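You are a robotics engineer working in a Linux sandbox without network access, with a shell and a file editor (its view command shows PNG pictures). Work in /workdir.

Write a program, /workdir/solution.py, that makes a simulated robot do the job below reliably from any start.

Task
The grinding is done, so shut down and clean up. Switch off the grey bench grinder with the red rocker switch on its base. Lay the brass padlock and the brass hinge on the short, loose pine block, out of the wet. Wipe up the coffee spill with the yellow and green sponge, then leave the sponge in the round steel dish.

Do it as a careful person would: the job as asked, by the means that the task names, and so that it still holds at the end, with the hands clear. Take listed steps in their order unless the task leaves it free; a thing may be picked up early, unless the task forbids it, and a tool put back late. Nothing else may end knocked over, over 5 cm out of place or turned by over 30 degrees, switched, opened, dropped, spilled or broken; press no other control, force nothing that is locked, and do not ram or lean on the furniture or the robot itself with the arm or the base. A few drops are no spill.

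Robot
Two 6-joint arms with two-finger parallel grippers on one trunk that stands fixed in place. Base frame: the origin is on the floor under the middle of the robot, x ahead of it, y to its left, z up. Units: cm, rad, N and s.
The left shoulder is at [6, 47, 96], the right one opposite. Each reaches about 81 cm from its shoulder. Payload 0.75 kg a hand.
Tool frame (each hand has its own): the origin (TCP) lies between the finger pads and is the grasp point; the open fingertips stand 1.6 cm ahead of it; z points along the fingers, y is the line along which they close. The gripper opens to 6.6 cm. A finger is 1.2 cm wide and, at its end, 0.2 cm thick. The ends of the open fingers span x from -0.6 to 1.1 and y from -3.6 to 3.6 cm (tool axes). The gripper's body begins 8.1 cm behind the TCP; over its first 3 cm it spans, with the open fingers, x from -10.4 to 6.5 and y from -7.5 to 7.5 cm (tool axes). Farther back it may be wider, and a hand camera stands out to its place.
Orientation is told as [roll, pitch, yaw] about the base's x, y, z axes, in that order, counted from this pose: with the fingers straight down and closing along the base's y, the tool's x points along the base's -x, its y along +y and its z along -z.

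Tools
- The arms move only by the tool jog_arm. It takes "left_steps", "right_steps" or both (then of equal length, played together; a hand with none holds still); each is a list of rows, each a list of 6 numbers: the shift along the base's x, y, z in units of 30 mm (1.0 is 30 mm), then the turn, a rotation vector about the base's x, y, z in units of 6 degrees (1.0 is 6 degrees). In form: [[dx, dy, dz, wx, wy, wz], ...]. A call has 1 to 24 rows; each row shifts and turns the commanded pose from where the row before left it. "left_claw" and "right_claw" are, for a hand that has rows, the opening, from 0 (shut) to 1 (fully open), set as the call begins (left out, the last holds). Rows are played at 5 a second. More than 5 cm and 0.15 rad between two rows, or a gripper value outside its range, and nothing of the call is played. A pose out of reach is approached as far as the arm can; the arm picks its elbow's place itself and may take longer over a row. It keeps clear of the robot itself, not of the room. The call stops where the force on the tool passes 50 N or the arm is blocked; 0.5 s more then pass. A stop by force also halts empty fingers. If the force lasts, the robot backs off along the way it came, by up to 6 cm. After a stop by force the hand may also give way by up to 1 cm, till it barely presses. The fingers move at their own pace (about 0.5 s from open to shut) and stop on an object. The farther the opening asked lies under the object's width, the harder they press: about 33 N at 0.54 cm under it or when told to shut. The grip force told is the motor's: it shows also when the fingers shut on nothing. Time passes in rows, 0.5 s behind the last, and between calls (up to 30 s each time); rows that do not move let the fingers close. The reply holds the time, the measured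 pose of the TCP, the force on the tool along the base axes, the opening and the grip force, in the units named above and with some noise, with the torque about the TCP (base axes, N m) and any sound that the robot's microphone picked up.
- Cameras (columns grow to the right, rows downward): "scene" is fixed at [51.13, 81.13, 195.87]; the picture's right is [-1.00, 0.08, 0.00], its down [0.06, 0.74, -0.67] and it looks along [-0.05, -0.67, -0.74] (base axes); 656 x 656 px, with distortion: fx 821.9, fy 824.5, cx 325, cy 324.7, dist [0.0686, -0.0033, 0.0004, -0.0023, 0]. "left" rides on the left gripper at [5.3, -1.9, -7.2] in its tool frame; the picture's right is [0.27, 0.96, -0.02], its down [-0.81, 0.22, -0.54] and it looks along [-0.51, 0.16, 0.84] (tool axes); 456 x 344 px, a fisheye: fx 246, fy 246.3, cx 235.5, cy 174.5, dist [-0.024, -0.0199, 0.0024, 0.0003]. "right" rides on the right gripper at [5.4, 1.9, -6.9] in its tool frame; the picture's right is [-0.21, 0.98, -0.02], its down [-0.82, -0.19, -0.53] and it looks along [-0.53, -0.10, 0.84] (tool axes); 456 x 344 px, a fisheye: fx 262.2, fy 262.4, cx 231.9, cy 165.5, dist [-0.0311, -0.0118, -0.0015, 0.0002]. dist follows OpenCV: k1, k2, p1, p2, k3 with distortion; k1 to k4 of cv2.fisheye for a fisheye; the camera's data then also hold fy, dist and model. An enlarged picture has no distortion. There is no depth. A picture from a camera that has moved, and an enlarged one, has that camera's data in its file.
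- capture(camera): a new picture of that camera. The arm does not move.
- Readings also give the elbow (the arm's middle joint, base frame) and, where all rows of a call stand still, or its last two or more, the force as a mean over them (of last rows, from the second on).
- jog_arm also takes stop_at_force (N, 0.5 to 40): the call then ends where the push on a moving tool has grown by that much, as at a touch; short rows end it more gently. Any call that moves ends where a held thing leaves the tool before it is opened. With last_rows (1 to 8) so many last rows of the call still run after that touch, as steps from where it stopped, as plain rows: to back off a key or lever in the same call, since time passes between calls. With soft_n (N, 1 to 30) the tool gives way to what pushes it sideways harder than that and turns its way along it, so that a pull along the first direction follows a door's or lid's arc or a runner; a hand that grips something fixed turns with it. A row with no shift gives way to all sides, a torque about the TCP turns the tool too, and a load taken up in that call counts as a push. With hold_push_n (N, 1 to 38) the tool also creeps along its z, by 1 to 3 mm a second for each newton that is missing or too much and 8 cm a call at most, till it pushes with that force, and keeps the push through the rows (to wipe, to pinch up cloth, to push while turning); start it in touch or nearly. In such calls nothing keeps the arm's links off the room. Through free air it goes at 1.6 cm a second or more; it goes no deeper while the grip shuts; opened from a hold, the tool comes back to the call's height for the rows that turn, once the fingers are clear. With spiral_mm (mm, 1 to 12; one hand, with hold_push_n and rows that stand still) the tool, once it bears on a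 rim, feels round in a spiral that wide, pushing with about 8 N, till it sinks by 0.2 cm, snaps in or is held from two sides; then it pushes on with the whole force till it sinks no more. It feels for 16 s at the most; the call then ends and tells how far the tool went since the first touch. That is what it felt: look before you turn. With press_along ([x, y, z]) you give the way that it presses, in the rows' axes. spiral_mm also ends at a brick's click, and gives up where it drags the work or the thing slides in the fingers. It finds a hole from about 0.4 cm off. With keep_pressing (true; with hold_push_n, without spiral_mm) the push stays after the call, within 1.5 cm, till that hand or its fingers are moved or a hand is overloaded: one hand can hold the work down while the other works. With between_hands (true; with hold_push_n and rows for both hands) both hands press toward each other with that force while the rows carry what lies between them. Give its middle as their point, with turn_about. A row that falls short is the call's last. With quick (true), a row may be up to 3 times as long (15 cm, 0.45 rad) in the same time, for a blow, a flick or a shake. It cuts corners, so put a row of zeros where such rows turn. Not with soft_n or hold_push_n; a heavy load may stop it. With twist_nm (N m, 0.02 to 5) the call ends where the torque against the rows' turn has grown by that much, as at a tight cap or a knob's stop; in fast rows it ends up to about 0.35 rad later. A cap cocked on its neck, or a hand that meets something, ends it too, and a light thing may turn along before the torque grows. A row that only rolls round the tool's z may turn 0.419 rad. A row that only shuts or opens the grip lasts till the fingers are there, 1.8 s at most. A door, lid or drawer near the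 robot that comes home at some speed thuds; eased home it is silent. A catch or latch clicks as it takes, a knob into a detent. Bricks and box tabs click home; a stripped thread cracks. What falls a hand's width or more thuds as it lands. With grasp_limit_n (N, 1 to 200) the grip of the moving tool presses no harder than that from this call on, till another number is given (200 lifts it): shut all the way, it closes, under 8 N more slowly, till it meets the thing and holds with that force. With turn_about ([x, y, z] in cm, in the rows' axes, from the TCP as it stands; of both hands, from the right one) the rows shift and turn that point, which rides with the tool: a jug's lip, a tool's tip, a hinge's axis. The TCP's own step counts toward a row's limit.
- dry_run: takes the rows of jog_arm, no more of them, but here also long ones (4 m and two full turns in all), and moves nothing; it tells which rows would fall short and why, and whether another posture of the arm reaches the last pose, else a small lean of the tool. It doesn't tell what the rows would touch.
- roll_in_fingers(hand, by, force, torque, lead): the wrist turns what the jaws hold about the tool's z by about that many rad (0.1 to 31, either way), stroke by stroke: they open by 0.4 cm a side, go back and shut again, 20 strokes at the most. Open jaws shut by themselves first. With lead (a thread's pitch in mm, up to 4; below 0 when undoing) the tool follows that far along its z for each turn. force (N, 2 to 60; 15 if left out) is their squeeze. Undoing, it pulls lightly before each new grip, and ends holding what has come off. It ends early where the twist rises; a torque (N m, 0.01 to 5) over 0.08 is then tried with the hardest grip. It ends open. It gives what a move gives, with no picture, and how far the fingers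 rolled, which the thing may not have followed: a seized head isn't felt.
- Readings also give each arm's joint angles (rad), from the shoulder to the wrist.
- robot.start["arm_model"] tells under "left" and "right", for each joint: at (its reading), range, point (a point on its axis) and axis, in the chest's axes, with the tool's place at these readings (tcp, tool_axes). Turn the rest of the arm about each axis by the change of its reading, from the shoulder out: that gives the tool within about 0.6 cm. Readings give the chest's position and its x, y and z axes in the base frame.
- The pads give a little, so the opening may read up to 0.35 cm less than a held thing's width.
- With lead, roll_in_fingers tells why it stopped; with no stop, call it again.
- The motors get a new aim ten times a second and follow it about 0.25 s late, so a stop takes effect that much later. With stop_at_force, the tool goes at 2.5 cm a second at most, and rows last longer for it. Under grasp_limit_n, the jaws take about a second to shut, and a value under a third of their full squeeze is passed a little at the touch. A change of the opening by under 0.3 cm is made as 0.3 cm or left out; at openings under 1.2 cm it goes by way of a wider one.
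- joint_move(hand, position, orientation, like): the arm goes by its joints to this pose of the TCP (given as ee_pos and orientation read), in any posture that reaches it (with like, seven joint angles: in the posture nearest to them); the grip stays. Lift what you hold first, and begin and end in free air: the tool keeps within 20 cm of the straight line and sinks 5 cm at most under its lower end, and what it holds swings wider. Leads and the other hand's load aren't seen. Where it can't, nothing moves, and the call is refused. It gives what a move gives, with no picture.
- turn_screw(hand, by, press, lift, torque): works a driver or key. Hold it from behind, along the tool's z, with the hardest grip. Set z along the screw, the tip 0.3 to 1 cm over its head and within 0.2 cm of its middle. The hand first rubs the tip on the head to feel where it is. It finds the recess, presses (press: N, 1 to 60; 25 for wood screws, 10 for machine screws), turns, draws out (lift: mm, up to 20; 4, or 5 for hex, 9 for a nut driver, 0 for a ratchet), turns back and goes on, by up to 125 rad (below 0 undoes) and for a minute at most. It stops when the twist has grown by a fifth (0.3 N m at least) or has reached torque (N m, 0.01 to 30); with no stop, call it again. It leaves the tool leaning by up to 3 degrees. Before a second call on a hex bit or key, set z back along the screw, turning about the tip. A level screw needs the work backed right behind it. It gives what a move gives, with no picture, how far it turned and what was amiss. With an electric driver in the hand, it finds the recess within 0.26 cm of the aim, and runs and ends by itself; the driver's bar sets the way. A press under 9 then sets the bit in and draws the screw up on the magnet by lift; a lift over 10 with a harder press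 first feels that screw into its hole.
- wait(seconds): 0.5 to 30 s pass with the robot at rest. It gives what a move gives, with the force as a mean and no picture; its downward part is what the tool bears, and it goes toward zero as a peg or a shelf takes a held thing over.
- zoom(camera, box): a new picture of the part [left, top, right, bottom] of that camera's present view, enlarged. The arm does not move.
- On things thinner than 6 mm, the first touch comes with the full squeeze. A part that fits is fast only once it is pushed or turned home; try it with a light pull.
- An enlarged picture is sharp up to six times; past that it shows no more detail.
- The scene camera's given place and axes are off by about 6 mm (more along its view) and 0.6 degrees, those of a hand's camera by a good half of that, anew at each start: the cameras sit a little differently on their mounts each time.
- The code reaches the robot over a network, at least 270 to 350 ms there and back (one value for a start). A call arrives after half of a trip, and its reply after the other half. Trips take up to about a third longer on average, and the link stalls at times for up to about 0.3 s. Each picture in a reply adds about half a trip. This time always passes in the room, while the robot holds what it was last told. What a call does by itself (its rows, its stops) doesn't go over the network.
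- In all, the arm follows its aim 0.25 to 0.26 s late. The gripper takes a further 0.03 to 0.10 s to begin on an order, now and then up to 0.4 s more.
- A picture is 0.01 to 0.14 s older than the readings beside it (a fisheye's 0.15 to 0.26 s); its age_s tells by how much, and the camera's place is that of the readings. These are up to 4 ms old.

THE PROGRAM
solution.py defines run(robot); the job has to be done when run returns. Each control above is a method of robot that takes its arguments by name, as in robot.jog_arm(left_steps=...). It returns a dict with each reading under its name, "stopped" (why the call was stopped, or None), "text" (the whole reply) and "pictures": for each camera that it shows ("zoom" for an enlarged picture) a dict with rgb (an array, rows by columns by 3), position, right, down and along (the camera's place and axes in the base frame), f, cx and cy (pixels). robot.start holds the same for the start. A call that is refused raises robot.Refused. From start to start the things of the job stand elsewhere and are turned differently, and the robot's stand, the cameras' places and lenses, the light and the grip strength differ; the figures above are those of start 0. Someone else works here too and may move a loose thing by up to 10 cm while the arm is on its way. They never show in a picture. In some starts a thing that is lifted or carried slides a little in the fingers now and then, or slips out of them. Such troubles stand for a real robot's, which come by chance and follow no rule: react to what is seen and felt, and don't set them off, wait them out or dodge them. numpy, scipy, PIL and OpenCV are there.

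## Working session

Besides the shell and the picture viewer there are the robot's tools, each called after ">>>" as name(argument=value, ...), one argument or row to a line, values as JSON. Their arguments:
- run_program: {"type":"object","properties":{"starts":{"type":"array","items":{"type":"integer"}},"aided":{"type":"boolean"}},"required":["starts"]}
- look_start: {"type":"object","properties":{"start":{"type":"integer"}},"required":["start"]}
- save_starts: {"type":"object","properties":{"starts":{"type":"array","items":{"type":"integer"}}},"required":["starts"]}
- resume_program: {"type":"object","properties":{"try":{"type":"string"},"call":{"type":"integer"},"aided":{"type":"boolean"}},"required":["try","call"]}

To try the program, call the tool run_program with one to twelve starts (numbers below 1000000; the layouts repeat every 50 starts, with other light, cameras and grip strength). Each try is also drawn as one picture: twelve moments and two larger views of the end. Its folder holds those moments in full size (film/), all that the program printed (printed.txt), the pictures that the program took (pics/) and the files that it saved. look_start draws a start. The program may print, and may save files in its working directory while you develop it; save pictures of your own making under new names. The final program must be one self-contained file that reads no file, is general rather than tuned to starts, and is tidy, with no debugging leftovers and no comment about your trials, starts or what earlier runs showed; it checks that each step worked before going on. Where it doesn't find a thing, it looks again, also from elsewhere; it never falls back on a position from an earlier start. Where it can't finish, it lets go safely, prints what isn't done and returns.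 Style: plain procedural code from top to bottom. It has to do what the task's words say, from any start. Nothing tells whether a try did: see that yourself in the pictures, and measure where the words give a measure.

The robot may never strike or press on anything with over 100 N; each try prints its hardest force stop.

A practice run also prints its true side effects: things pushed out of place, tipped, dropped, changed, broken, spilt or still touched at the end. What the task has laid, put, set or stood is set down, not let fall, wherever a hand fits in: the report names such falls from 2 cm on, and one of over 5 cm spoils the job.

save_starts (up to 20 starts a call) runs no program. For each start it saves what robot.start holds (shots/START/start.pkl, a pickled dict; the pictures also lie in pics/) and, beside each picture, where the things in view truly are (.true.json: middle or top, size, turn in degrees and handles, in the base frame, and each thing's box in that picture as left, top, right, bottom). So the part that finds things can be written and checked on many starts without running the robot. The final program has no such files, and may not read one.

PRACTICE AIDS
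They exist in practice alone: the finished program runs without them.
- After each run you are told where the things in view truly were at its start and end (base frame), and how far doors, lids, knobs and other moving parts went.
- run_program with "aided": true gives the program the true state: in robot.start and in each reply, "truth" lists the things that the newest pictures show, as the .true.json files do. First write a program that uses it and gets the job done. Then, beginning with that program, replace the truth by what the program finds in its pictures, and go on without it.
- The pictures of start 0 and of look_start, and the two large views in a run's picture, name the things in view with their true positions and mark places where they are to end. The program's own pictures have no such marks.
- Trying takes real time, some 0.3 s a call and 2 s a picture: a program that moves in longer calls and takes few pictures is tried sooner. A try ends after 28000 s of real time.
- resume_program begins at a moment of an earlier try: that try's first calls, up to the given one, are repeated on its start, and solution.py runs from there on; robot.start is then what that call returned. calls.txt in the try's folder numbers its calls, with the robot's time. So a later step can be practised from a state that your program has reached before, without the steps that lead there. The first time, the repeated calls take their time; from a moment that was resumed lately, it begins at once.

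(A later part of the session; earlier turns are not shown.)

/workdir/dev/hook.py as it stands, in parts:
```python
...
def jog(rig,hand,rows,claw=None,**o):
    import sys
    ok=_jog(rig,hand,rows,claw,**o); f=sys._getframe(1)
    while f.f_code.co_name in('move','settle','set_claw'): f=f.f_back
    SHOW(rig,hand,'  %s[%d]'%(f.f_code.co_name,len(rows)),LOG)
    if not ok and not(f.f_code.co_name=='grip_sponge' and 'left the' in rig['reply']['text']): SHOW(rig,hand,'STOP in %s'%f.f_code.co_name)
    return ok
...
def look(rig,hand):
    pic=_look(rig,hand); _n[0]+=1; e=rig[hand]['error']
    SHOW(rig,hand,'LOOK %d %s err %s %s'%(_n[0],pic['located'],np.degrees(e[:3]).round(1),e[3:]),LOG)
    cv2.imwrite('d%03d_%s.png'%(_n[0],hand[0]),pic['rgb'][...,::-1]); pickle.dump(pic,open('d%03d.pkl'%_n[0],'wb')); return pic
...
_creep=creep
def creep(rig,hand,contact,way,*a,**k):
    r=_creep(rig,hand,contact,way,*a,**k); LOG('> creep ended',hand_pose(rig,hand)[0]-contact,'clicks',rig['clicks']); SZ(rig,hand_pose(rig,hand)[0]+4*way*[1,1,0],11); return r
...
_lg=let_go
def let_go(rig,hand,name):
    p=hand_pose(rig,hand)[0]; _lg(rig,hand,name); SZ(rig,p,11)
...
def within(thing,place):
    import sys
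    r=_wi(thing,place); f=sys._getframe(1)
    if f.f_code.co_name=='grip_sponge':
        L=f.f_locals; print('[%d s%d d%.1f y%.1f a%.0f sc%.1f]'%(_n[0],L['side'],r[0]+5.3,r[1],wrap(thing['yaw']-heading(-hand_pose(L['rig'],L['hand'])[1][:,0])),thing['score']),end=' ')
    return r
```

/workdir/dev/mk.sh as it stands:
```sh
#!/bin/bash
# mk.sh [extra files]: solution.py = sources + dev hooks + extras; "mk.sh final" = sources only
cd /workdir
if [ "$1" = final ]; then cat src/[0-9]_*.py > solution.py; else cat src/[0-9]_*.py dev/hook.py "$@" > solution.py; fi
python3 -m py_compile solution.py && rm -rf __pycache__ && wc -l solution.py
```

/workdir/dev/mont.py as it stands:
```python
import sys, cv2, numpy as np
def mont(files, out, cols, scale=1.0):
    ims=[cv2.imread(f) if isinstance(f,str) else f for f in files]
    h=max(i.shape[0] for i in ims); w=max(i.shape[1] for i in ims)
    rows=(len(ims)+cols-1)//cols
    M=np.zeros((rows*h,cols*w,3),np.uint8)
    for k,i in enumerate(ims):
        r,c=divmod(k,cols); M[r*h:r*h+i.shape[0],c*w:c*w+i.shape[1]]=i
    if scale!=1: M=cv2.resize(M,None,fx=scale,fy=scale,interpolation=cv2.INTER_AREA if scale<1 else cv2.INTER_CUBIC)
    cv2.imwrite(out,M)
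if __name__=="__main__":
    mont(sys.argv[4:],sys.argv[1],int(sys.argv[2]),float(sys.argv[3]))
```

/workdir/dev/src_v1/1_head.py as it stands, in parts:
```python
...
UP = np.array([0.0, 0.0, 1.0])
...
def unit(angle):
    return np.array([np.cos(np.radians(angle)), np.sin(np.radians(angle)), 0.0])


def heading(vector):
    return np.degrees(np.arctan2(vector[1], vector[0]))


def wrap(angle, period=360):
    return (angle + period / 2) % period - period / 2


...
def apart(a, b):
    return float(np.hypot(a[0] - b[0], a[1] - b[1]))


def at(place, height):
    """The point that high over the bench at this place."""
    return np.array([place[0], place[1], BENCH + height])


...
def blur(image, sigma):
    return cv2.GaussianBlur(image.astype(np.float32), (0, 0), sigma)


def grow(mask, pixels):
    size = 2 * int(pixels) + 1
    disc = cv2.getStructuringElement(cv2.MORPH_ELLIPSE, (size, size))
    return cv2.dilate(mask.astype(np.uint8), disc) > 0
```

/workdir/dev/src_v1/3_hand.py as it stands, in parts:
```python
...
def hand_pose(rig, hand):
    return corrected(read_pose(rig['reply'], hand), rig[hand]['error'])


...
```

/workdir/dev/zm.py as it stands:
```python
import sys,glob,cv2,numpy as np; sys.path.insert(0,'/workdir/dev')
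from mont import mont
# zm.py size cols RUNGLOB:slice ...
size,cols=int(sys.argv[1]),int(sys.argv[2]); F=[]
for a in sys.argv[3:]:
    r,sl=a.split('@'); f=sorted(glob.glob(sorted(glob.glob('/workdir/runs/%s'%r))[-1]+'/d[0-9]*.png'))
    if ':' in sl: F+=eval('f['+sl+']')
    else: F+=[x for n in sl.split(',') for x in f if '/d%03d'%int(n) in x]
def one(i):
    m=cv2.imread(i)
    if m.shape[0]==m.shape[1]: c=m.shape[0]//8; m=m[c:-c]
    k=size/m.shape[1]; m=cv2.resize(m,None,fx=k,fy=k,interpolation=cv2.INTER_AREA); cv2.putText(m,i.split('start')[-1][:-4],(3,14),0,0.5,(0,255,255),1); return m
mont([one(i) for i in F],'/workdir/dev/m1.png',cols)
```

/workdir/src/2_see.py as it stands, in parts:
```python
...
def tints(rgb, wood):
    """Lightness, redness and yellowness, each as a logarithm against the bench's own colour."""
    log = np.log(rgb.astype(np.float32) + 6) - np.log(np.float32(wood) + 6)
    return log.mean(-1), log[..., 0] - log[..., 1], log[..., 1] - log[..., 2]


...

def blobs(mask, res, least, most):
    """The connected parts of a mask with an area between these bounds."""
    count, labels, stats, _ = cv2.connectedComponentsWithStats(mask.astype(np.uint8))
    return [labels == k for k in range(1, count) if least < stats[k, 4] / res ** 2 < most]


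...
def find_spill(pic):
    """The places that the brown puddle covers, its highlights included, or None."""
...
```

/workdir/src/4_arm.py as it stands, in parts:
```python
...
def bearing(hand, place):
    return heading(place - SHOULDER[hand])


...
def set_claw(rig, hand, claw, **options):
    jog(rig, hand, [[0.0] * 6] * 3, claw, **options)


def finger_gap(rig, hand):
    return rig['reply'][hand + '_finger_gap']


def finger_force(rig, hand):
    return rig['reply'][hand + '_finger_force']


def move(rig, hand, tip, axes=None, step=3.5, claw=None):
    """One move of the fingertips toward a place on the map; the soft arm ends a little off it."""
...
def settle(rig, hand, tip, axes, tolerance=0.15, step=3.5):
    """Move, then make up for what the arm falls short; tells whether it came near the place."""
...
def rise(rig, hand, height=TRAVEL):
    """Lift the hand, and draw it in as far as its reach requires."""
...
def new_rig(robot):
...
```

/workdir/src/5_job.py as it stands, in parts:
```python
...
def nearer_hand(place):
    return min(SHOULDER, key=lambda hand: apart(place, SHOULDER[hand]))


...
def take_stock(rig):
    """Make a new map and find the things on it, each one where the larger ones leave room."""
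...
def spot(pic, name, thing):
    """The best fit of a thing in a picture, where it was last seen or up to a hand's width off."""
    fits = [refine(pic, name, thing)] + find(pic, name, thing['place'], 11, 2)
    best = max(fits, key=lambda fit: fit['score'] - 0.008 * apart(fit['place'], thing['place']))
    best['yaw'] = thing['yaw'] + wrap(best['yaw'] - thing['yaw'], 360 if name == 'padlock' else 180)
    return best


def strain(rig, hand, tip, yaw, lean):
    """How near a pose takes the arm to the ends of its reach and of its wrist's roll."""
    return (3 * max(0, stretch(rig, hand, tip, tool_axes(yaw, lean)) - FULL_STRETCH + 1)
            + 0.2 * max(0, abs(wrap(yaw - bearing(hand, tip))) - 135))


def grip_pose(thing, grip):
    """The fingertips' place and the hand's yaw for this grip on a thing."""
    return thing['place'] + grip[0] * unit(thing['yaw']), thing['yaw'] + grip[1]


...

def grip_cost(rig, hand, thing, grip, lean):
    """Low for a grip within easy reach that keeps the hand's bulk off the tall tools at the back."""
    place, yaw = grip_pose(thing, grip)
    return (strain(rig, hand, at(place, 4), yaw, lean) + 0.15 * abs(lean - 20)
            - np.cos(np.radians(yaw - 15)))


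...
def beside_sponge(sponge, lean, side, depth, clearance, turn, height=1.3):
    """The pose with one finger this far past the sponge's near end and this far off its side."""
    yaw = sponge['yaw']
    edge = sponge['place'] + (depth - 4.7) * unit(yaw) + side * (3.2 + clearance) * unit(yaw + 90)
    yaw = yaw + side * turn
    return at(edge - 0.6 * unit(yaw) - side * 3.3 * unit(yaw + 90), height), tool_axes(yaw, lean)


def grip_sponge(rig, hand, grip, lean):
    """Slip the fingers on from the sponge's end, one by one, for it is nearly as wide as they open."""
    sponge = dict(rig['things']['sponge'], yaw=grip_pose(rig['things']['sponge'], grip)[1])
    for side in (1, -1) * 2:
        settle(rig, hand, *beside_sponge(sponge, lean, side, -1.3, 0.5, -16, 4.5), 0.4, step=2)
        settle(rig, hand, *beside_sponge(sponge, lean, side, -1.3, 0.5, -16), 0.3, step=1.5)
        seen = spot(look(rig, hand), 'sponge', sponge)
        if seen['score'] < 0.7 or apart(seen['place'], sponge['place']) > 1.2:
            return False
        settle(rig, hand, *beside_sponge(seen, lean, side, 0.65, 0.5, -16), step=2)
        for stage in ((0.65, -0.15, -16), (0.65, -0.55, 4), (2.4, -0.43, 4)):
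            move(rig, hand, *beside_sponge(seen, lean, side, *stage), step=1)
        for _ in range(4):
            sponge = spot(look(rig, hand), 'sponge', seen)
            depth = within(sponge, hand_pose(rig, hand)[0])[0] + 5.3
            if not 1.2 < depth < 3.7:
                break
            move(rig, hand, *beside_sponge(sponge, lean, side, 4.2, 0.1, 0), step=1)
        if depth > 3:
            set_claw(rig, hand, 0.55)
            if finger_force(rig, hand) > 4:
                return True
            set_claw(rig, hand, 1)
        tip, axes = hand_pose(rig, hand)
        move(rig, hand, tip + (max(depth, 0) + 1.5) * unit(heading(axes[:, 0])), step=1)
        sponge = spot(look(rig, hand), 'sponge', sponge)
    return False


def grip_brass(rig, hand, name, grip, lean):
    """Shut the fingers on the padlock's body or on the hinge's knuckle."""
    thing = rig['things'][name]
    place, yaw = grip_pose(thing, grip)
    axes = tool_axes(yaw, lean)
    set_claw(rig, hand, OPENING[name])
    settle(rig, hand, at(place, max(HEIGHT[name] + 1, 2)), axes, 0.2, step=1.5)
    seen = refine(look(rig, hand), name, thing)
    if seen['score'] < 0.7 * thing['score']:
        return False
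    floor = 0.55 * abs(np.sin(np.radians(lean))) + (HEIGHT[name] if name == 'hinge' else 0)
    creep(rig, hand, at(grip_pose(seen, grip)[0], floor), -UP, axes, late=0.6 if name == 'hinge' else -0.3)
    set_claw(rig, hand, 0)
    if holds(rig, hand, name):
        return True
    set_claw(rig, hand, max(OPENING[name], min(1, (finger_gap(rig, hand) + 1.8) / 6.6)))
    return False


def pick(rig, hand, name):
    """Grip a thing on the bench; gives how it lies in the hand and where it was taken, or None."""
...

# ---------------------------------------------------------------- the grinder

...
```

View /workdir/dev/m1.png

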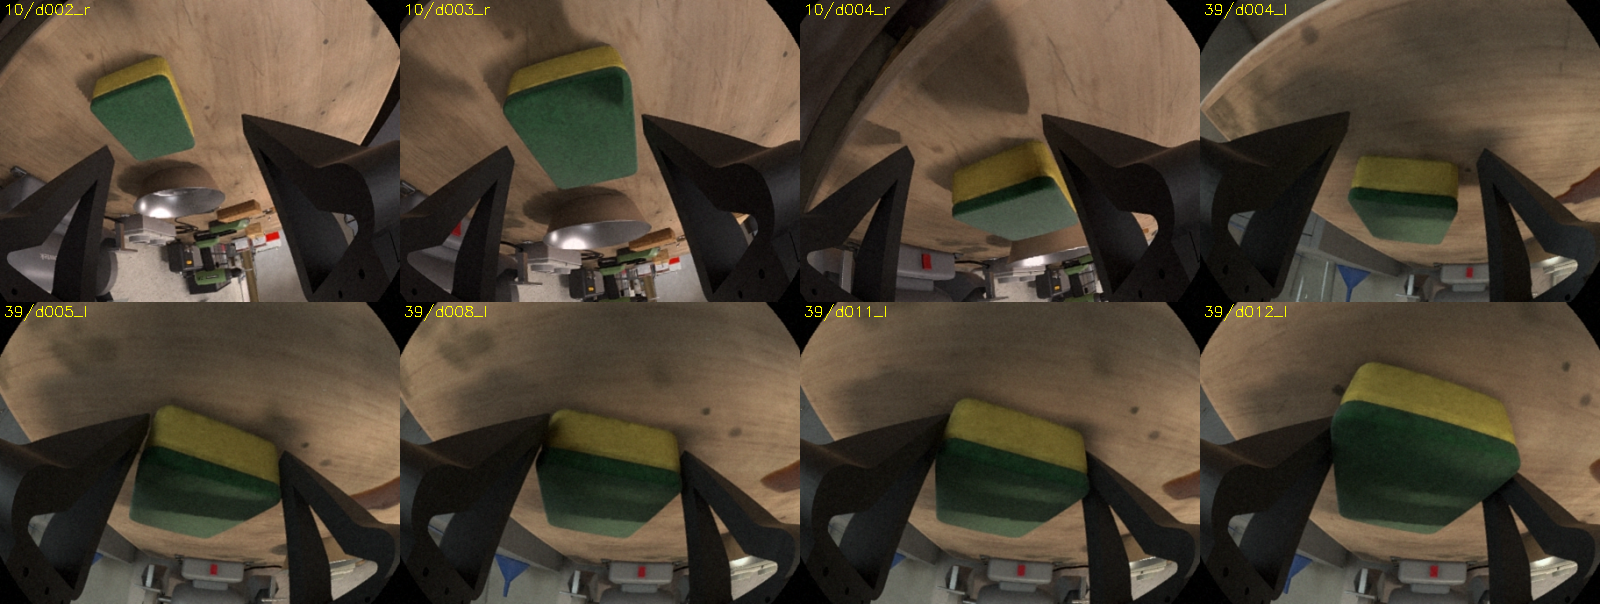

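```bash
cd /workdir
python3 - <<'E'
s=open('src/5_job.py').read()
a=s.index('def grip_sponge'); b=s.index('def grip_brass')
s=s[:a]+'''def grip_sponge(rig, hand, grip, lean):
    """Slip the fingers on from the sponge's end one by one, for it is nearly as wide as they open."""
    sponge = dict(rig['things']['sponge'], yaw=grip_pose(rig['things']['sponge'], grip)[1])
    side = np.copysign(1, wrap(sponge['yaw'] - bearing(hand, sponge['place'])))
    for first in (0.85, 1.15, 0.55):
        settle(rig, hand, *beside_sponge(sponge, lean, side, -1.3, 0.5, -16, 4.5), 0.4, step=2)
        settle(rig, hand, *beside_sponge(sponge, lean, side, -1.3, 0.5, -16), 0.3, step=1.5)
        seen = spot(look(rig, hand), 'sponge', sponge)
        if seen['score'] < 0.4 or apart(seen['place'], sponge['place']) > 1.2:
            return False
        settle(rig, hand, *beside_sponge(seen, lean, side, first, 0.5, -16), step=2)
        for stage in ((first, -0.15, -16), (first, -0.5, 1), (2.6, -0.4, 1)):
            move(rig, hand, *beside_sponge(seen, lean, side, *stage), step=1)
        for push in range(4):
            sponge = spot(look(rig, hand), 'sponge', seen)
            depth = within(sponge, hand_pose(rig, hand)[0])[0] + 5.3
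            if not 0.9 + 0.6 * push < depth < 3.7:
                break
            move(rig, hand, *beside_sponge(sponge, lean, side, min(depth + 2, 4.3), 0.1, 0), step=1)
        if depth > 2.7:
            set_claw(rig, hand, 0.55)
            if finger_force(rig, hand) > 4:
                return True
            set_claw(rig, hand, 1)
        tip, axes = hand_pose(rig, hand)
        move(rig, hand, tip + (max(depth, 0) + 2) * unit(heading(axes[:, 0])), step=1)
        sponge = spot(look(rig, hand), 'sponge', sponge)
    return False


'''+s[b:]
a=s.index('def let_go'); b=s.index('# ---------------------------------------------------------------- the grinder')
s=s[:a]+'''def sponge_clings(rig, hand):
    """Whether the sponge follows the fingers as they close a little and open again."""
    pictures = []
    for claw in (0.55, 1):
        set_claw(rig, hand, claw)
        pictures.append(look(rig, hand))
    return green_change(*pictures) > 0.06


def let_go(rig, hand, name):
    """Open the fingers just clear of a thing that rests, and lift them off it."""
    tip, axes = hand_pose(rig, hand)
    if name == 'sponge':
        set_claw(rig, hand, 1)
        for attempt in range(8):
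            if attempt in (2, 4, 6):
                move(rig, hand, at(tip, 2.8), axes, step=1)
            move(rig, hand, at(tip, 5.1), axes, step=4.4)
            if not sponge_clings(rig, hand):
                break
    else:
        set_claw(rig, hand, min(1, (finger_gap(rig, hand) + 1.8) / 6.6))
        move(rig, hand, tip + 3.5 * UP, axes, step=1)
    rise(rig, hand)


'''+s[b:]
a=s.index('def grip_cost'); b=s.index('def creep')
s=s[:a]+'''def grip_cost(rig, hand, name, grip, lean):
    """Low for a grip within easy reach that keeps the hand's bulk off the things that stand tall."""
    place, yaw = grip_pose(rig['things'][name], grip)
    tips, forward = [at(place, 4)], 15
    if name == 'sponge':
        tips.append(at(place - 4 * unit(yaw), 4))
        forward = heading(2 * rig['things']['dish']['place'] + rig['spill'].mean(0) - 3 * place)
    return (max(strain(rig, hand, tip, yaw, lean) for tip in tips) + 0.15 * abs(lean - 20)
            - np.cos(np.radians(yaw - forward)))


'''+s[b:]
s=s.replace("grip_cost(rig, hand, thing, grip, lean)","grip_cost(rig, hand, name, grip, lean)")
open('src/5_job.py','w').write(s)
s=open('src/2_see.py').read()
s=s.replace('def blobs','''def green_change(first, second):
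    """The share of the sponge's green that shows in only one of two pictures from one place."""
    both = ~grow((first['usable'] & second['usable']) == 0, 3)
    a, b = (both & (tints(blur(pic['rgb'], 2), first['wood'])[1] < -0.45) for pic in (first, second))
    return (~grow(a == b, 2)).sum() / max((a | b).sum(), 500)


def blobs''')
open('src/2_see.py','w').write(s)
s=open('dev/hook.py').read()
s+='''_gc=green_change
def green_change(*a):
    r=_gc(*a); print('g%.3f'%r,end=' '); return r
'''
s=s.replace("print('[%d s%d d%.1f y%.1f a%.0f sc%.1f]'%(_n[0],L['side'],r[0]+5.3,r[1],wrap(thing['yaw']-heading(-hand_pose(L['rig'],L['hand'])[1][:,0])),thing['score']),end=' ')","print('%s%.1f/%.0f'%('' if L['push'] else '|',r[0]+5.3,wrap(thing['yaw']-heading(-hand_pose(L['rig'],L['hand'])[1][:,0]))),end=' ')")
s=s.replace("f.f_code.co_name=='grip_sponge' and 'left the'","f.f_code.co_name in('grip_sponge','sponge_clings') and 'left the'")
open('dev/hook.py','w').write(s)
E
cat > dev/x6.py <<'E'
def run(robot):
    global sponge_clings
    rig=new_rig(robot); take_stock(rig); h=nearer_hand(rig['things']['dish']['place']); rig['spill']=find_spill(rig['map'])
    t0=[t for t in robot.capture(camera='scene')['truth'] if t['name']=='sponge'][0]; home=None
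    def T():
        t=[t for t in robot.capture(camera=h)['truth'] if t['name']=='sponge']
        return round(t[0]['top_z']-t0['top_z'],1) if t else -1
    sc=sponge_clings
    def sponge_clings(*a):
        print('T',T(),end=' '); r=sc(*a); print(T(),end='; '); return r
    for k in range(8):
        held=pick(rig,h,'sponge')
        if held is None: print('lost',_n[0]); rise(rig,h); continue
        home=home or held['home']; p,A=home; print('F%.0f'%finger_force(rig,h),end=' ')
        move(rig,h,at(p,3.5),A); settle(rig,h,at(p,1.25),A,step=1); _lg(rig,h,'sponge'); print(_n[0])
        if T()>0.3: print('still'); break
E
dev/mk.sh dev/x6.py
```

```text
1292 solution.py
```

>>> run_program(
  starts=[39,10,26,33,37],
  aided=true,
)

```text
start 39: the program ran to its end; ended at 411 s after 273 calls; force stops 0; side effects: none; picture: runs/028_start39/film.png
truly, at the start (base frame, cm): bench grinder switch middle [83.1, 22.4, 88.5], turned to 7.0 degrees (shut -7.0, open 7.0); padlock middle [46.9, 64.9, 86.5], turned -23.0 degrees; pine block middle [31.6, 49.8, 87.9], turned -121.0 degrees; hinge middle [43.4, 55.6, 86.0], turned 25.0 degrees; sponge middle [43.4, 13.6, 87.3]; steel parts dish middle [62.0, 36.5, 87.9], turned -6.0 degrees; sanding block middle [55.3, 54.9, 87.2], turned 20.0 degrees; bench charger plug middle [64.2, 46.5, 86.4], turned -86.0 degrees; bench battery charger middle [59.4, 68.0, 88.2], turned -75.0 degrees
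truly, at the end (base frame, cm): bench grinder switch middle [83.1, 22.4, 88.5], turned to 7.0 degrees (shut -7.0, open 7.0); padlock middle [46.9, 64.9, 86.5], turned -23.0 degrees; pine block middle [31.6, 49.8, 87.9], turned -121.0 degrees; hinge middle [43.4, 55.6, 86.0], turned 25.0 degrees; sponge middle [44.6, 13.0, 87.3]; steel parts dish middle [62.0, 36.5, 87.9], turned -6.0 degrees; right workbench drawer middle [56.2, 33.0, 71.7], slid to 0.0 (shut 0.0, open 51.5); bench charger plug middle [64.2, 46.5, 86.4], turned -86.0 degrees; sanding block middle [55.3, 54.9, 87.2], turned 20.0 degrees
truly, parts that move: bench grinder switch turns from -7 (shut) to 7 (open) degrees: 7 at the start, 7 to 7 on the way, 7 at the end; bench grinder wheels turns from 0 (shut) to 180 (open) degrees: 6.02338e+06 at the start, 6.02338e+06 to 6.07759e+06 on the way, 6.07759e+06 at the end; right workbench drawer slides from 0 (shut) to 515 (open) mm: 0 at the start, 0 to 0 on the way, 0 at the end
|1.7/-1 3.2/3 4.3/1 F8 T 0.0 g0.000 0.0; 9
|1.6/-1 3.3/2 4.5/1 F8 T 0.0 g0.000 0.0; 17
|2.0/2 4.0/-0 F8 T 0.0 g0.000 0.0; 24
|1.8/3 3.7/-1 F8 T 0.0 g0.000 0.0; 31
|1.5/1 3.5/1 4.2/2 F8 T 0.0 g0.000 0.0; 39
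|1.6/1 3.6/-0 4.4/1 F8 T 1.8 g0.273 2.0; T 1.9 g0.241 1.9; T 0.0 g0.000 0.0; 51
|1.4/8 1.5/7 1.6/7 |1.8/-1 3.9/-1 F7 T 0.0 g0.000 0.0; 63
|1.6/4 3.5/0 4.3/3 F8 T 0.0 g0.000 0.0; 71

start 10: the program ran to its end; ended at 455 s after 303 calls; force stops 0; side effects: sponge was laid on the spill, not wiped over it; picture: runs/028_start10/film.png
truly, at the start (base frame, cm): bench grinder switch middle [83.2, -23.6, 89.0], turned to 7.0 degrees (shut -7.0, open 7.0); padlock middle [47.0, 23.8, 86.9], turned -136.0 degrees; pine block middle [38.5, 5.6, 88.4], turned -80.0 degrees; hinge middle [38.1, 22.3, 86.6], turned 4.0 degrees; sponge middle [61.1, -33.6, 87.8]; steel parts dish middle [64.9, -15.1, 88.4], turned -85.0 degrees; sanding block middle [56.6, 10.8, 87.7], turned 15.0 degrees; thick screw middle [50.4, 33.1, 86.5], turned 24.0 degrees; thick screw middle [55.3, 31.3, 86.5], turned 25.0 degrees; bench battery charger middle [61.2, 22.8, 88.7], turned -77.0 degrees; thick screw middle [45.9, 40.5, 86.5], turned -96.0 degrees; bench charger plug middle [64.6, 3.9, 86.9], turned -77.0 degrees; driver chuck middle [63.2, 39.9, 105.2], turned to 0.0 degrees (shut 0.0, open 360.0); steel plate middle [31.8, 52.5, 86.6], turned -90.0 degrees
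truly, at the end (base frame, cm): bench grinder switch middle [83.2, -23.6, 89.0], turned to 7.0 degrees (shut -7.0, open 7.0); padlock middle [47.0, 23.8, 86.9], turned -136.0 degrees; pine block middle [38.5, 5.6, 88.4], turned -80.0 degrees; hinge middle [38.1, 22.3, 86.6], turned 4.0 degrees; sponge middle [61.6, -33.5, 87.8]; steel parts dish middle [64.9, -15.1, 88.4], turned -85.0 degrees; bench grinder wheels middle [90.7, -23.0, 98.7], turned to 7905411.7 degrees (shut 0.0, open 180.0); bench charger plug middle [64.6, 3.9, 86.9], turned -77.0 degrees; hard-wired grinder flex middle [90.6, -8.0, 87.1]
truly, parts that move: bench grinder switch turns from -7 (shut) to 7 (open) degrees: 7 at the start, 7 to 7 on the way, 7 at the end; driver chuck turns from 0 (shut) to 360 (open) degrees: 0 at the start, 0 to 0 on the way, 0 at the end; bench grinder wheels turns from 0 (shut) to 180 (open) degrees: 524854 at the start, 524854 to 7.90541e+06 on the way, 7.90541e+06 at the end
|2.0/3 4.2/-2 F7 T 0.0 g0.000 0.0; 8
|1.0/8 1.3/9 |1.2/7 1.9/4 2.9/-0 4.1/-2 F6 STOP in run t124 r [ 61.14 -33.62   2.82] r56.7 ylS [92.5 19.2  0.2] W57.3 F [-8. -1. -0.] gap 3.78 5.3 ['stopped in row 4 (right hand): the held thing left the tool; the commanded pose is now the measured one']
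T 0.0 g0.002 0.0; 21
|1.8/1 2.3/-3 2.3/-4 3.4/-1 F7 T 0.0 g0.000 0.0; 30
|2.1/4 3.1/-3 3.9/-2 F7 T 0.0 g0.000 0.0; 38
|1.9/1 3.7/-1 3.8/-4 F8 T 2.5 g0.458 0.0; T 0.0 g0.000 0.0; 48
|2.2/4 3.5/-0 3.9/-4 F8 T 0.1 g0.000 0.0; 56
|1.8/1 2.7/-3 4.1/1 F8 T 2.3 g0.586 0.0; T 0.0 g0.000 0.0; 66
|1.9/1 3.0/-3 4.3/0 F9 T 2.1 g0.276 2.2; T 1.8 g0.292 1.8; T 0.0 g0.000 0.0; 79

start 26: the program crashed; ended at 520 s after 368 calls; force stops 0; side effects: sponge was laid on the spill, not wiped over it; picture: runs/028_start26/film.png
truly, at the start (base frame, cm): bench grinder switch middle [85.8, 32.0, 88.4], turned to 7.0 degrees (shut -7.0, open 7.0); padlock middle [46.7, 81.8, 86.3], turned -54.0 degrees; pine block middle [36.7, 66.7, 87.8], turned -174.0 degrees; hinge middle [32.0, 87.4, 85.9], turned 170.0 degrees; sponge middle [64.8, 22.3, 87.2]; steel parts dish middle [73.1, 40.7, 87.8], turned -32.0 degrees
truly, at the end (base frame, cm): bench grinder switch middle [85.8, 32.0, 88.4], turned to 7.0 degrees (shut -7.0, open 7.0); padlock middle [46.7, 81.8, 86.3], turned -54.0 degrees; pine block middle [36.7, 66.7, 87.8], turned -174.0 degrees; hinge middle [32.0, 87.4, 85.9], turned 170.0 degrees; sponge middle [65.9, 16.3, 87.2]; steel parts dish middle [74.4, 45.1, 87.8], turned -43.0 degrees; measuring jug middle [78.6, -4.4, 96.8], turned -57.0 degrees; bench grinder wheels middle [93.3, 32.7, 98.1], turned to 9019008.0 degrees (shut 0.0, open 180.0); right workbench drawer middle [59.0, 42.9, 71.6], slid to 0.0 (shut 0.0, open 51.5); bench charger plug middle [61.0, 59.9, 86.3], turned -102.0 degrees
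truly, parts that move: bench grinder switch turns from -7 (shut) to 7 (open) degrees: 7 at the start, 7 to 7 on the way, 7 at the end; bench grinder wheels turns from 0 (shut) to 180 (open) degrees: 516276 at the start, 516276 to 9.01901e+06 on the way, 9.01901e+06 at the end; right workbench drawer slides from 0 (shut) to 515 (open) mm: 0 at the start, 0 to 0 on the way, 0 at the end
1 0.0; T 0.1 g0.198 0.0; T 0.0 g0.086 0.0; T 0.0 g0.123 0.0; T 0.0 g0.003 0.0; 20
|1.3/-9 1.9/-6 2.3/-2 2.6/-3 |1.9/-3 3.2/-3 3.6/1 4.3/0 F9 STOP in run t180 l [65.24 18.68  2.36] r65.7 ylS [-70.1  29.1   0.1] W60.5 F [ 5. -1.  3.] gap 3.75 8.1 ['stopped in row 1 (left hand): the held thing left the tool; the commanded pose is now the measured one']
T 0.0 g0.377 0.0; T 0.0 g0.422 0.1; T 1.0 g0.309 0.0; T 0.1 g0.236 0.0; T 0.4 g0.169 0.0; T 0.1 g0.152 0.0; T 0.0 g0.000 0.0; 48
|2.3/-2 3.8/-5 F9 T 0.0 g0.157 0.0; T 0.0 g0.596 0.3; T 0.0 g0.055 0.0; 59
|2.2/-4 3.4/2 4.0/1 F8 T 0.1 g0.038 0.0; 68
|1.1/-7 1.2/-7 |0.6/-7 |-0.0/-17 lost 81
lost 84
|0.4/-15 |3.5/9 4.3/11 lost 94
Traceback (most recent call last):
  File "solution.py", line 1288, in run
    held=pick(rig,h,'sponge')
  File "solution.py", line 1243, in g
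    r=f(*a,**k); LOG('>',name,*[x for x in a if isinstance(x,str)],'->',_fmt(a[0]['things'] if name=='take_stock' else r)); return r
  File "solution.py", line 836, in pick
    chosen = hover_over(rig, hand, name)
  File "solution.py", line 1243, in g
    r=f(*a,**k); LOG('>',name,*[x for x in a if isinstance(x,str)],'->',_fmt(a[0]['things'] if name=='take_stock' else r)); return r
  File "solution.py", line 764, in hover_over
    settle(rig, hand, at(place - 1.5 * unit(yaw), 5.5), axes, 0.4)
    ~~~~~~^^^^^^^^^^^^^^^^^^^^^^^^^^^^^^^^^^^^^^^^^^^^^^^^^^^^^^^^
  File "solution.py", line 560, in settle
    if not move(rig, hand, tip, axes, step):
           ~~~~^^^^^^^^^^^^^^^^^^^^^^^^^^^^
  File "solution.py", line 549, in move
    if jog(rig, hand, lead_joints(rig, hand, rows) + [[0.0] * 6], claw):
       ~~~^^^^^^^^^^^^^^^^^^^^^^^^^^^^^^^^^^^^^^^^^^^^^^^^^^^^^^^^^^^^^
  File "solution.py", line 1217, in jog
    ok=_jog(rig,hand,rows,claw,**o); f=sys._getframe(1)
  File "solution.py", line 523, in jog
    rig['reply'] = rig['robot'].jog_arm(**{hand + '_steps': rows[first:first + 24]}, **options)
                   ~~~~~~~~~~~~~~~~~~~~^^^^^^^^^^^^^^^^^^^^^^^^^^^^^^^^^^^^^^^^^^^^^^^^^^^^^^^^
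Refused: row 2 steps farther than a row can; nothing moved

start 33: the program ran to its end; ended at 302 s after 185 calls; force stops 0; side effects: sponge tipped; dish was pushed out of place; sponge was dropped, not set down; picture: runs/028_start33/film.png
truly, at the start (base frame, cm): bench grinder switch middle [76.7, -23.4, 89.4], turned to 7.0 degrees (shut -7.0, open 7.0); padlock middle [45.7, 26.3, 87.3], turned 109.0 degrees; pine block middle [37.5, 13.1, 88.8], turned 34.0 degrees; hinge middle [36.3, 29.1, 86.9], turned -140.0 degrees; sponge middle [47.3, -34.5, 88.2]; steel parts dish middle [56.5, -18.8, 88.8], turned -130.0 degrees; sanding block middle [54.5, 13.8, 88.1], turned 12.0 degrees; bench charger plug middle [55.8, 7.0, 87.3], turned -87.0 degrees; measuring jug middle [65.3, -56.7, 97.8], turned -87.0 degrees; bench battery charger middle [60.5, 25.4, 89.1], turned -84.0 degrees
truly, at the end (base frame, cm): bench grinder switch middle [76.7, -23.4, 89.4], turned to 7.0 degrees (shut -7.0, open 7.0); padlock middle [45.7, 26.3, 87.3], turned 109.0 degrees; pine block middle [37.5, 13.1, 88.8], turned 34.0 degrees; hinge middle [36.3, 29.1, 86.9], turned -140.0 degrees; sponge middle [45.5, -35.9, 88.2]; steel parts dish middle [61.0, -16.4, 88.8], turned -105.0 degrees; measuring jug middle [65.3, -56.7, 97.8], turned -87.0 degrees; bench grinder wheels middle [84.3, -23.7, 99.1], turned to 5312571.7 degrees (shut 0.0, open 180.0); bench charger plug middle [55.8, 7.0, 87.3], turned -87.0 degrees; steel plate middle [33.1, 49.5, 87.0], turned -98.0 degrees
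truly, parts that move: bench grinder switch turns from -7 (shut) to 7 (open) degrees: 7 at the start, 7 to 7 on the way, 7 at the end; bench grinder wheels turns from 0 (shut) to 180 (open) degrees: 595870 at the start, 595870 to 5.31257e+06 on the way, 5.31257e+06 at the end
|1.2/-10 1.2/-12 |0.6/-7 |0.6/-6 lost 13
|1.7/-3 3.5/0 4.4/-0 F7 T 0.0 g0.000 0.0; 22
lost 26
|1.0/-4 1.5/-17 1.1/-21 |4.9/5 F6 T 2.5 g0.222 2.5; T 1.9 g0.211 1.8; T 1.8 g0.469 0.0; T 0.0 g0.000 0.0; 43
|1.1/-7 1.7/-6 2.0/-11 lost 51
lost 52
lost 53
lost 54

start 37: the program ran to its end; ended at 576 s after 348 calls; force stops 0; side effects: none; picture: runs/028_start37/film.png
truly, at the start (base frame, cm): bench grinder switch middle [76.7, -30.9, 88.5], turned to 7.0 degrees (shut -7.0, open 7.0); padlock middle [42.5, 34.8, 86.4], turned 33.0 degrees; pine block middle [41.2, 3.3, 87.9], turned 96.0 degrees; hinge middle [29.6, 29.8, 86.1], turned 85.0 degrees; sponge middle [32.3, -31.4, 87.3]; steel parts dish middle [61.5, -15.2, 87.9], turned 43.0 degrees; bench charger plug middle [57.7, 1.7, 86.4], turned -113.0 degrees; sanding block middle [58.6, 7.7, 87.2], turned -6.0 degrees; thick screw middle [51.5, 30.8, 86.0], turned 56.0 degrees; bench battery charger middle [63.5, 18.7, 88.2], turned -88.0 degrees
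truly, at the end (base frame, cm): bench grinder switch middle [76.7, -30.9, 88.5], turned to 7.0 degrees (shut -7.0, open 7.0); padlock middle [42.5, 34.8, 86.4], turned 33.0 degrees; pine block middle [41.2, 3.3, 87.9], turned 96.0 degrees; hinge middle [29.6, 29.8, 86.1], turned 85.0 degrees; sponge middle [33.1, -32.4, 87.3]; steel parts dish middle [61.5, -15.2, 87.9], turned 43.0 degrees; bench charger plug middle [57.7, 1.7, 86.4], turned -113.0 degrees
truly, parts that move: bench grinder switch turns from -7 (shut) to 7 (open) degrees: 7 at the start, 7 to 7 on the way, 7 at the end
|1.9/-5 3.2/-1 4.0/-3 F8 T 0.0 g0.000 0.0; 9
|2.1/1 3.7/-3 F8 T 0.0 g0.000 0.0; 16
|1.8/-1 2.4/-4 4.3/2 F7 T 1.8 g0.236 1.8; T 1.7 g0.239 1.6; T 1.6 g0.248 1.6; T 1.9 g0.269 1.8; T 0.0 g0.000 0.0; 32
|2.2/3 3.6/-2 4.0/-2 F8 T 1.5 g0.253 1.5; T 1.9 g0.187 0.0; T 0.0 g0.000 0.0; 44
|2.0/1 2.6/-5 3.8/-0 F8 T 0.0 g0.000 0.0; 52
|1.7/-0 2.2/-3 4.5/-3 F7 T 0.0 g0.000 0.0; 60
|1.6/-2 2.6/-4 2.6/-5 2.5/-4 |2.5/4 4.2/-4 F7 T 1.7 g0.251 1.7; T 1.8 g0.246 1.8; T 0.0 g0.000 0.0; 77
|2.0/1 3.7/-3 4.1/0 F7 T 1.8 g0.243 1.9; T 2.0 g0.242 2.0; T 0.0 g0.000 0.0; 89
```

```bash
cd /workdir && sed -n 5,62p runs/028_start33/log.txt | cut -c1-165; python3 dev/zm.py 400 4 '028_start33@2,3,4,5,8,9,25,26'
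```

```text
  hover_over[19] t26 r [ 46.34 -36.38   8.56] r41.7 ylS [113.   21.1   1.1] W47.7 F [-18.  -2.  -4.] gap 6.59 0.1 
LOOK 2 True err [ 2.1  1.5 -0.9] [ 0.18  3.38 -0.82] t26 r [ 46.52 -33.     7.73] r42.9 ylS [112.1  23.7   1.7] W47.7 F [-18.  -2.  -4.] gap 6.59 0.1 
> spot sponge -> {pla=[ 47.5 -31.6  86. ] yaw=112.70 siz=0.96 sco=1.37}
  hover_over[2] t29 r [ 48.52 -34.05   5.44] r44.4 ylS [112.5  20.3   0.5] W48.1 F [-14.  -0.  -2.] gap 6.59 0.0 
LOOK 3 True err [ 1.2  1.8 -0.7] [ 0.32  3.16 -0.41] t29 r [ 48.65 -34.27   5.85] r44.5 ylS [112.8  19.6   1.1] W48.1 F [-14.  -0.  -2.] gap 6.59 0.0 
> spot sponge -> {pla=[ 47.7 -31.6  86. ] yaw=112.70 siz=0.98 sco=1.51}
> hover_over right sponge -> ((-1.20,0),20)
  grip_sponge[5] t32 r [ 49.74 -38.86   4.41] r44.5 ylS [96.9 19.4  0.3] W46.4 F [18.  0.  0.] gap 6.59 0.1 
  grip_sponge[5] t34 r [ 49.84 -38.81   1.33] r44.6 ylS [96.6 20.  -0.1] W45.5 F [3. 0. 6.] gap 6.59 0.0 
LOOK 4 False err [ 1.2  1.8 -0.7] [ 0.32  3.16 -0.41] t34 r [ 49.84 -38.81   1.33] r44.6 ylS [96.6 20.  -0.1] W45.5 F [3. 0. 6.] gap 6.59 0.0 
> spot sponge -> {pla=[ 47.7 -32.   86. ] yaw=112.70 siz=0.96 sco=0.99}
  grip_sponge[3] t37 r [ 49.15 -37.23   1.16] r44.2 ylS [96.8 20.1  0.4] W44.9 F [18. -0. -2.] gap 6.59 0.0 
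  grip_sponge[3] t39 r [ 49.79 -36.85   1.49] r44.9 ylS [96.6 19.8 -0.5] W45.3 F [-16.  -1.  -2.] gap 6.59 0.1 
  grip_sponge[4] t40 r [ 49.88 -35.92   1.12] r45.3 ylS [113.8  20.2  -0.2] W47.4 F [-18.  -1.  -2.] gap 6.59 0.1 
  grip_sponge[4] t42 r [ 49.16 -34.26   1.23] r45.0 ylS [113.6  20.2   0.3] W47.0 F [19.  0. -1.] gap 6.59 0.1 
LOOK 5 True err [ 1.5  1.8 -0.6] [ 0.34  3.03 -0.31] t42 r [ 49.19 -34.39   1.33] r45.0 ylS [113.7  20.4   0.2] W47.0 F [19.  0. -1.] gap 6.59 0.1 
> spot sponge -> {pla=[ 47.9 -30.4  86. ] yaw=103.40 siz=0.96 sco=0.99}
  grip_sponge[4] t45 r [ 48.38 -32.5    1.39] r44.8 ylS [103.5  19.4   0.1] W45.2 F [16.  1. -2.] gap 6.59 0.1 
LOOK 6 True err [ 1.4  1.9 -0.3] [ 0.47  3.02 -0.37] t45 r [ 48.51 -32.5    1.33] r44.9 ylS [103.8  19.4   0.2] W45.2 F [16.  1. -2.] gap 6.59 0.1 
> spot sponge -> {pla=[ 48.1 -28.4  86. ] yaw=91.30 siz=0.96 sco=0.95}
  grip_sponge[6] t49 r [ 49.37 -35.59   1.48] r44.8 ylS [103.7  19.3  -0. ] W45.7 F [-16.   1.  -1.] gap 6.59 0.1 
LOOK 7 True err [ 1.   1.8 -1. ] [ 0.22  3.05 -0.14] t49 r [ 49.11 -35.56   1.71] r44.6 ylS [103.   18.9  -0. ] W45.7 F [-16.   1.  -1.] gap 6.59 0.1 
> spot sponge -> {pla=[ 48.  -28.2  86. ] yaw=90.00 siz=0.98 sco=0.98}
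  grip_sponge[7] t53 r [ 47.28 -35.68   4.45] r42.8 ylS [73.8 19.3 -0.1] W41.5 F [16. -0. -0.] gap 6.59 0.1 
  grip_sponge[5] t55 r [ 47.19 -35.72   1.39] r42.7 ylS [74.5 20.1 -0.3] W40.3 F [4. 1. 6.] gap 6.59 0.0 
LOOK 8 True err [ 1.1  0.7 -2. ] [ 0.3   3.36 -0.54] t55 r [ 47.27 -35.42   0.99] r42.9 ylS [73.5 20.5 -1.3] W40.3 F [4. 1. 6.] gap 6.59 0.0 
> spot sponge -> {pla=[ 47.9 -28.9  86. ] yaw=90.00 siz=0.92 sco=0.92}
  grip_sponge[3] t58 r [ 47.27 -33.99   1.37] r43.3 ylS [73.6 19.9 -0. ] W41.0 F [-14.  -2.  -1.] gap 6.59 0.0 
  grip_sponge[2] t59 r [ 47.9  -33.9    1.21] r43.9 ylS [74.2 19.9  0.2] W41.6 F [-16.  -1.  -2.] gap 6.59 0.1 
  grip_sponge[4] t61 r [ 48.53 -33.02   1.29] r44.8 ylS [90.8 20.1  0.1] W44.2 F [-16.  -2.  -1.] gap 6.59 0.1 
  grip_sponge[3] t62 r [ 48.37 -31.52   1.3 ] r45.1 ylS [90.9 20.   0.2] W44.3 F [-7. -2.  2.] gap 6.59 0.0 
LOOK 9 True err [ 1.2  1.6 -1. ] [ 0.15  2.89 -0.19] t62 r [ 48.21 -31.99   1.64] r44.8 ylS [91.9 20.1  1. ] W44.3 F [-7. -2.  2.] gap 6.59 0.0 
> spot sponge -> {pla=[ 48.2 -27.3  86. ] yaw=84.70 siz=0.98 sco=0.99}
  grip_sponge[6] t66 r [ 48.2  -34.62   1.49] r44.0 ylS [92.2 20.2  1.1] W44.1 F [16.  3. -4.] gap 6.59 0.0 
LOOK 10 True err [ 1.2  1.9 -0.6] [ 0.41  3.11 -0.31] t66 r [ 48.46 -34.4    1.38] r44.3 ylS [92.7 20.2  1.3] W44.1 F [16.  3. -4.] gap 6.59 0.0 
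> spot sponge -> {pla=[ 48.4 -27.6  86. ] yaw=84.00 siz=0.96 sco=0.99}
  grip_sponge[5] t70 r [ 47.03 -34.95   4.55] r42.8 ylS [68.  19.4 -0.3] W40.5 F [16. -0. -1.] gap 6.59 0.1 
  grip_sponge[5] t71 r [ 46.84 -34.96   1.52] r42.6 ylS [67.9 19.7 -0.3] W39.2 F [4. 1. 7.] gap 6.59 0.1 
LOOK 11 True err [ 0.5  0.5 -1.8] [ 0.29  3.3  -0.49] t71 r [ 46.72 -34.77   1.34] r42.5 ylS [66.7 19.6 -1.8] W39.2 F [4. 1. 7.] gap 6.59 0.1 
> spot sponge -> {pla=[ 48.1 -27.8  86. ] yaw=84.00 siz=0.94 sco=0.90}
  grip_sponge[3] t74 r [ 46.99 -33.39   1.31] r43.2 ylS [68.  20.2 -0.1] W40.1 F [-14.  -3.  -2.] gap 6.59 0.0 
  grip_sponge[3] t76 r [ 46.76 -33.35   1.24] r43.0 ylS [67.8 19.8  0.4] W40.0 F [11.  0. -4.] gap 6.59 0.1 
  grip_sponge[3] t77 r [ 47.47 -33.3    1.33] r43.7 ylS [68.2 20.2 -0.2] W40.5 F [-13.  -0.   0.] gap 6.59 0.1 
  grip_sponge[4] t79 r [ 48.3  -32.64   1.13] r44.7 ylS [85.2 20.3  0.2] W43.4 F [-15.  -2.   0.] gap 6.59 0.1 
  grip_sponge[4] t81 r [ 48.36 -30.5    1.3 ] r45.5 ylS [84.8 19.8 -0. ] W43.7 F [-13.  -3.  -0.] gap 6.59 0.1 
LOOK 12 True err [ 1.   1.6 -1.1] [ 0.13  2.85 -0.2 ] t81 r [ 48.2  -30.95   1.58] r45.2 ylS [85.5 20.2  1.1] W43.7 F [-13.  -3.  -0.] gap 6.59 0.1 
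> spot sponge -> {pla=[ 48.7 -26.2  86. ] yaw=78.60 siz=0.98 sco=0.99}
  grip_sponge[5] t84 r [ 47.91 -33.42   1.42] r44.1 ylS [85.7 20.3  1.4] W43.2 F [17.  3. -2.] gap 6.59 0.1 
LOOK 13 True err [ 1.6  1.3 -0.8] [ 0.31  3.05 -0.37] t84 r [ 48.09 -33.22   1.26] r44.3 ylS [86.1 21.   1.1] W43.2 F [17.  3. -2.] gap 6.59 0.1 
> spot sponge -> {pla=[ 48.8 -26.5  86. ] yaw=78.60 siz=0.98 sco=1.05}
> grip_sponge right -> False
> pick right sponge -> None
  rise[7] t88 r [ 48.39 -33.27  11.08] r44.6 ylS [85.9 21.1  0.9] W47.1 F [-1.  0. -9.] gap 6.59 0.1 
  hover_over[7] t90 r [ 46.37 -36.48   9.09] r41.7 ylS [112.8  20.3   0. ] W47.0 F [2. 1. 4.] gap 6.59 0.2 
LOOK 14 True err [ 1.5  1.8 -0.6] [ 0.36  3.29 -0.43] t90 r [ 46.41 -36.24   9.03] r41.8 ylS [112.9  20.4   0.5] W47.0 F [2. 1. 4.] gap 6.59 0.2 
> spot sponge -> {pla=[ 48.8 -26.4  86. ] yaw=78.70 siz=0.96 sco=0.98}
  hover_over[7] t94 r [ 45.22 -31.77   8.96] r42.1 ylS [78.6 18.8 -0.3] W42.4 F [13. -0. -1.] gap 6.59 0.1 
LOOK 15 True err [ 1.1  1.6 -0.8] [ 0.36  3.17 -0.52] t94 r [ 45.22 -31.89   8.87] r42.0 ylS [78.4 18.4 -0.5] W42.4 F [13. -0. -1.] gap 6.59 0.1 
```

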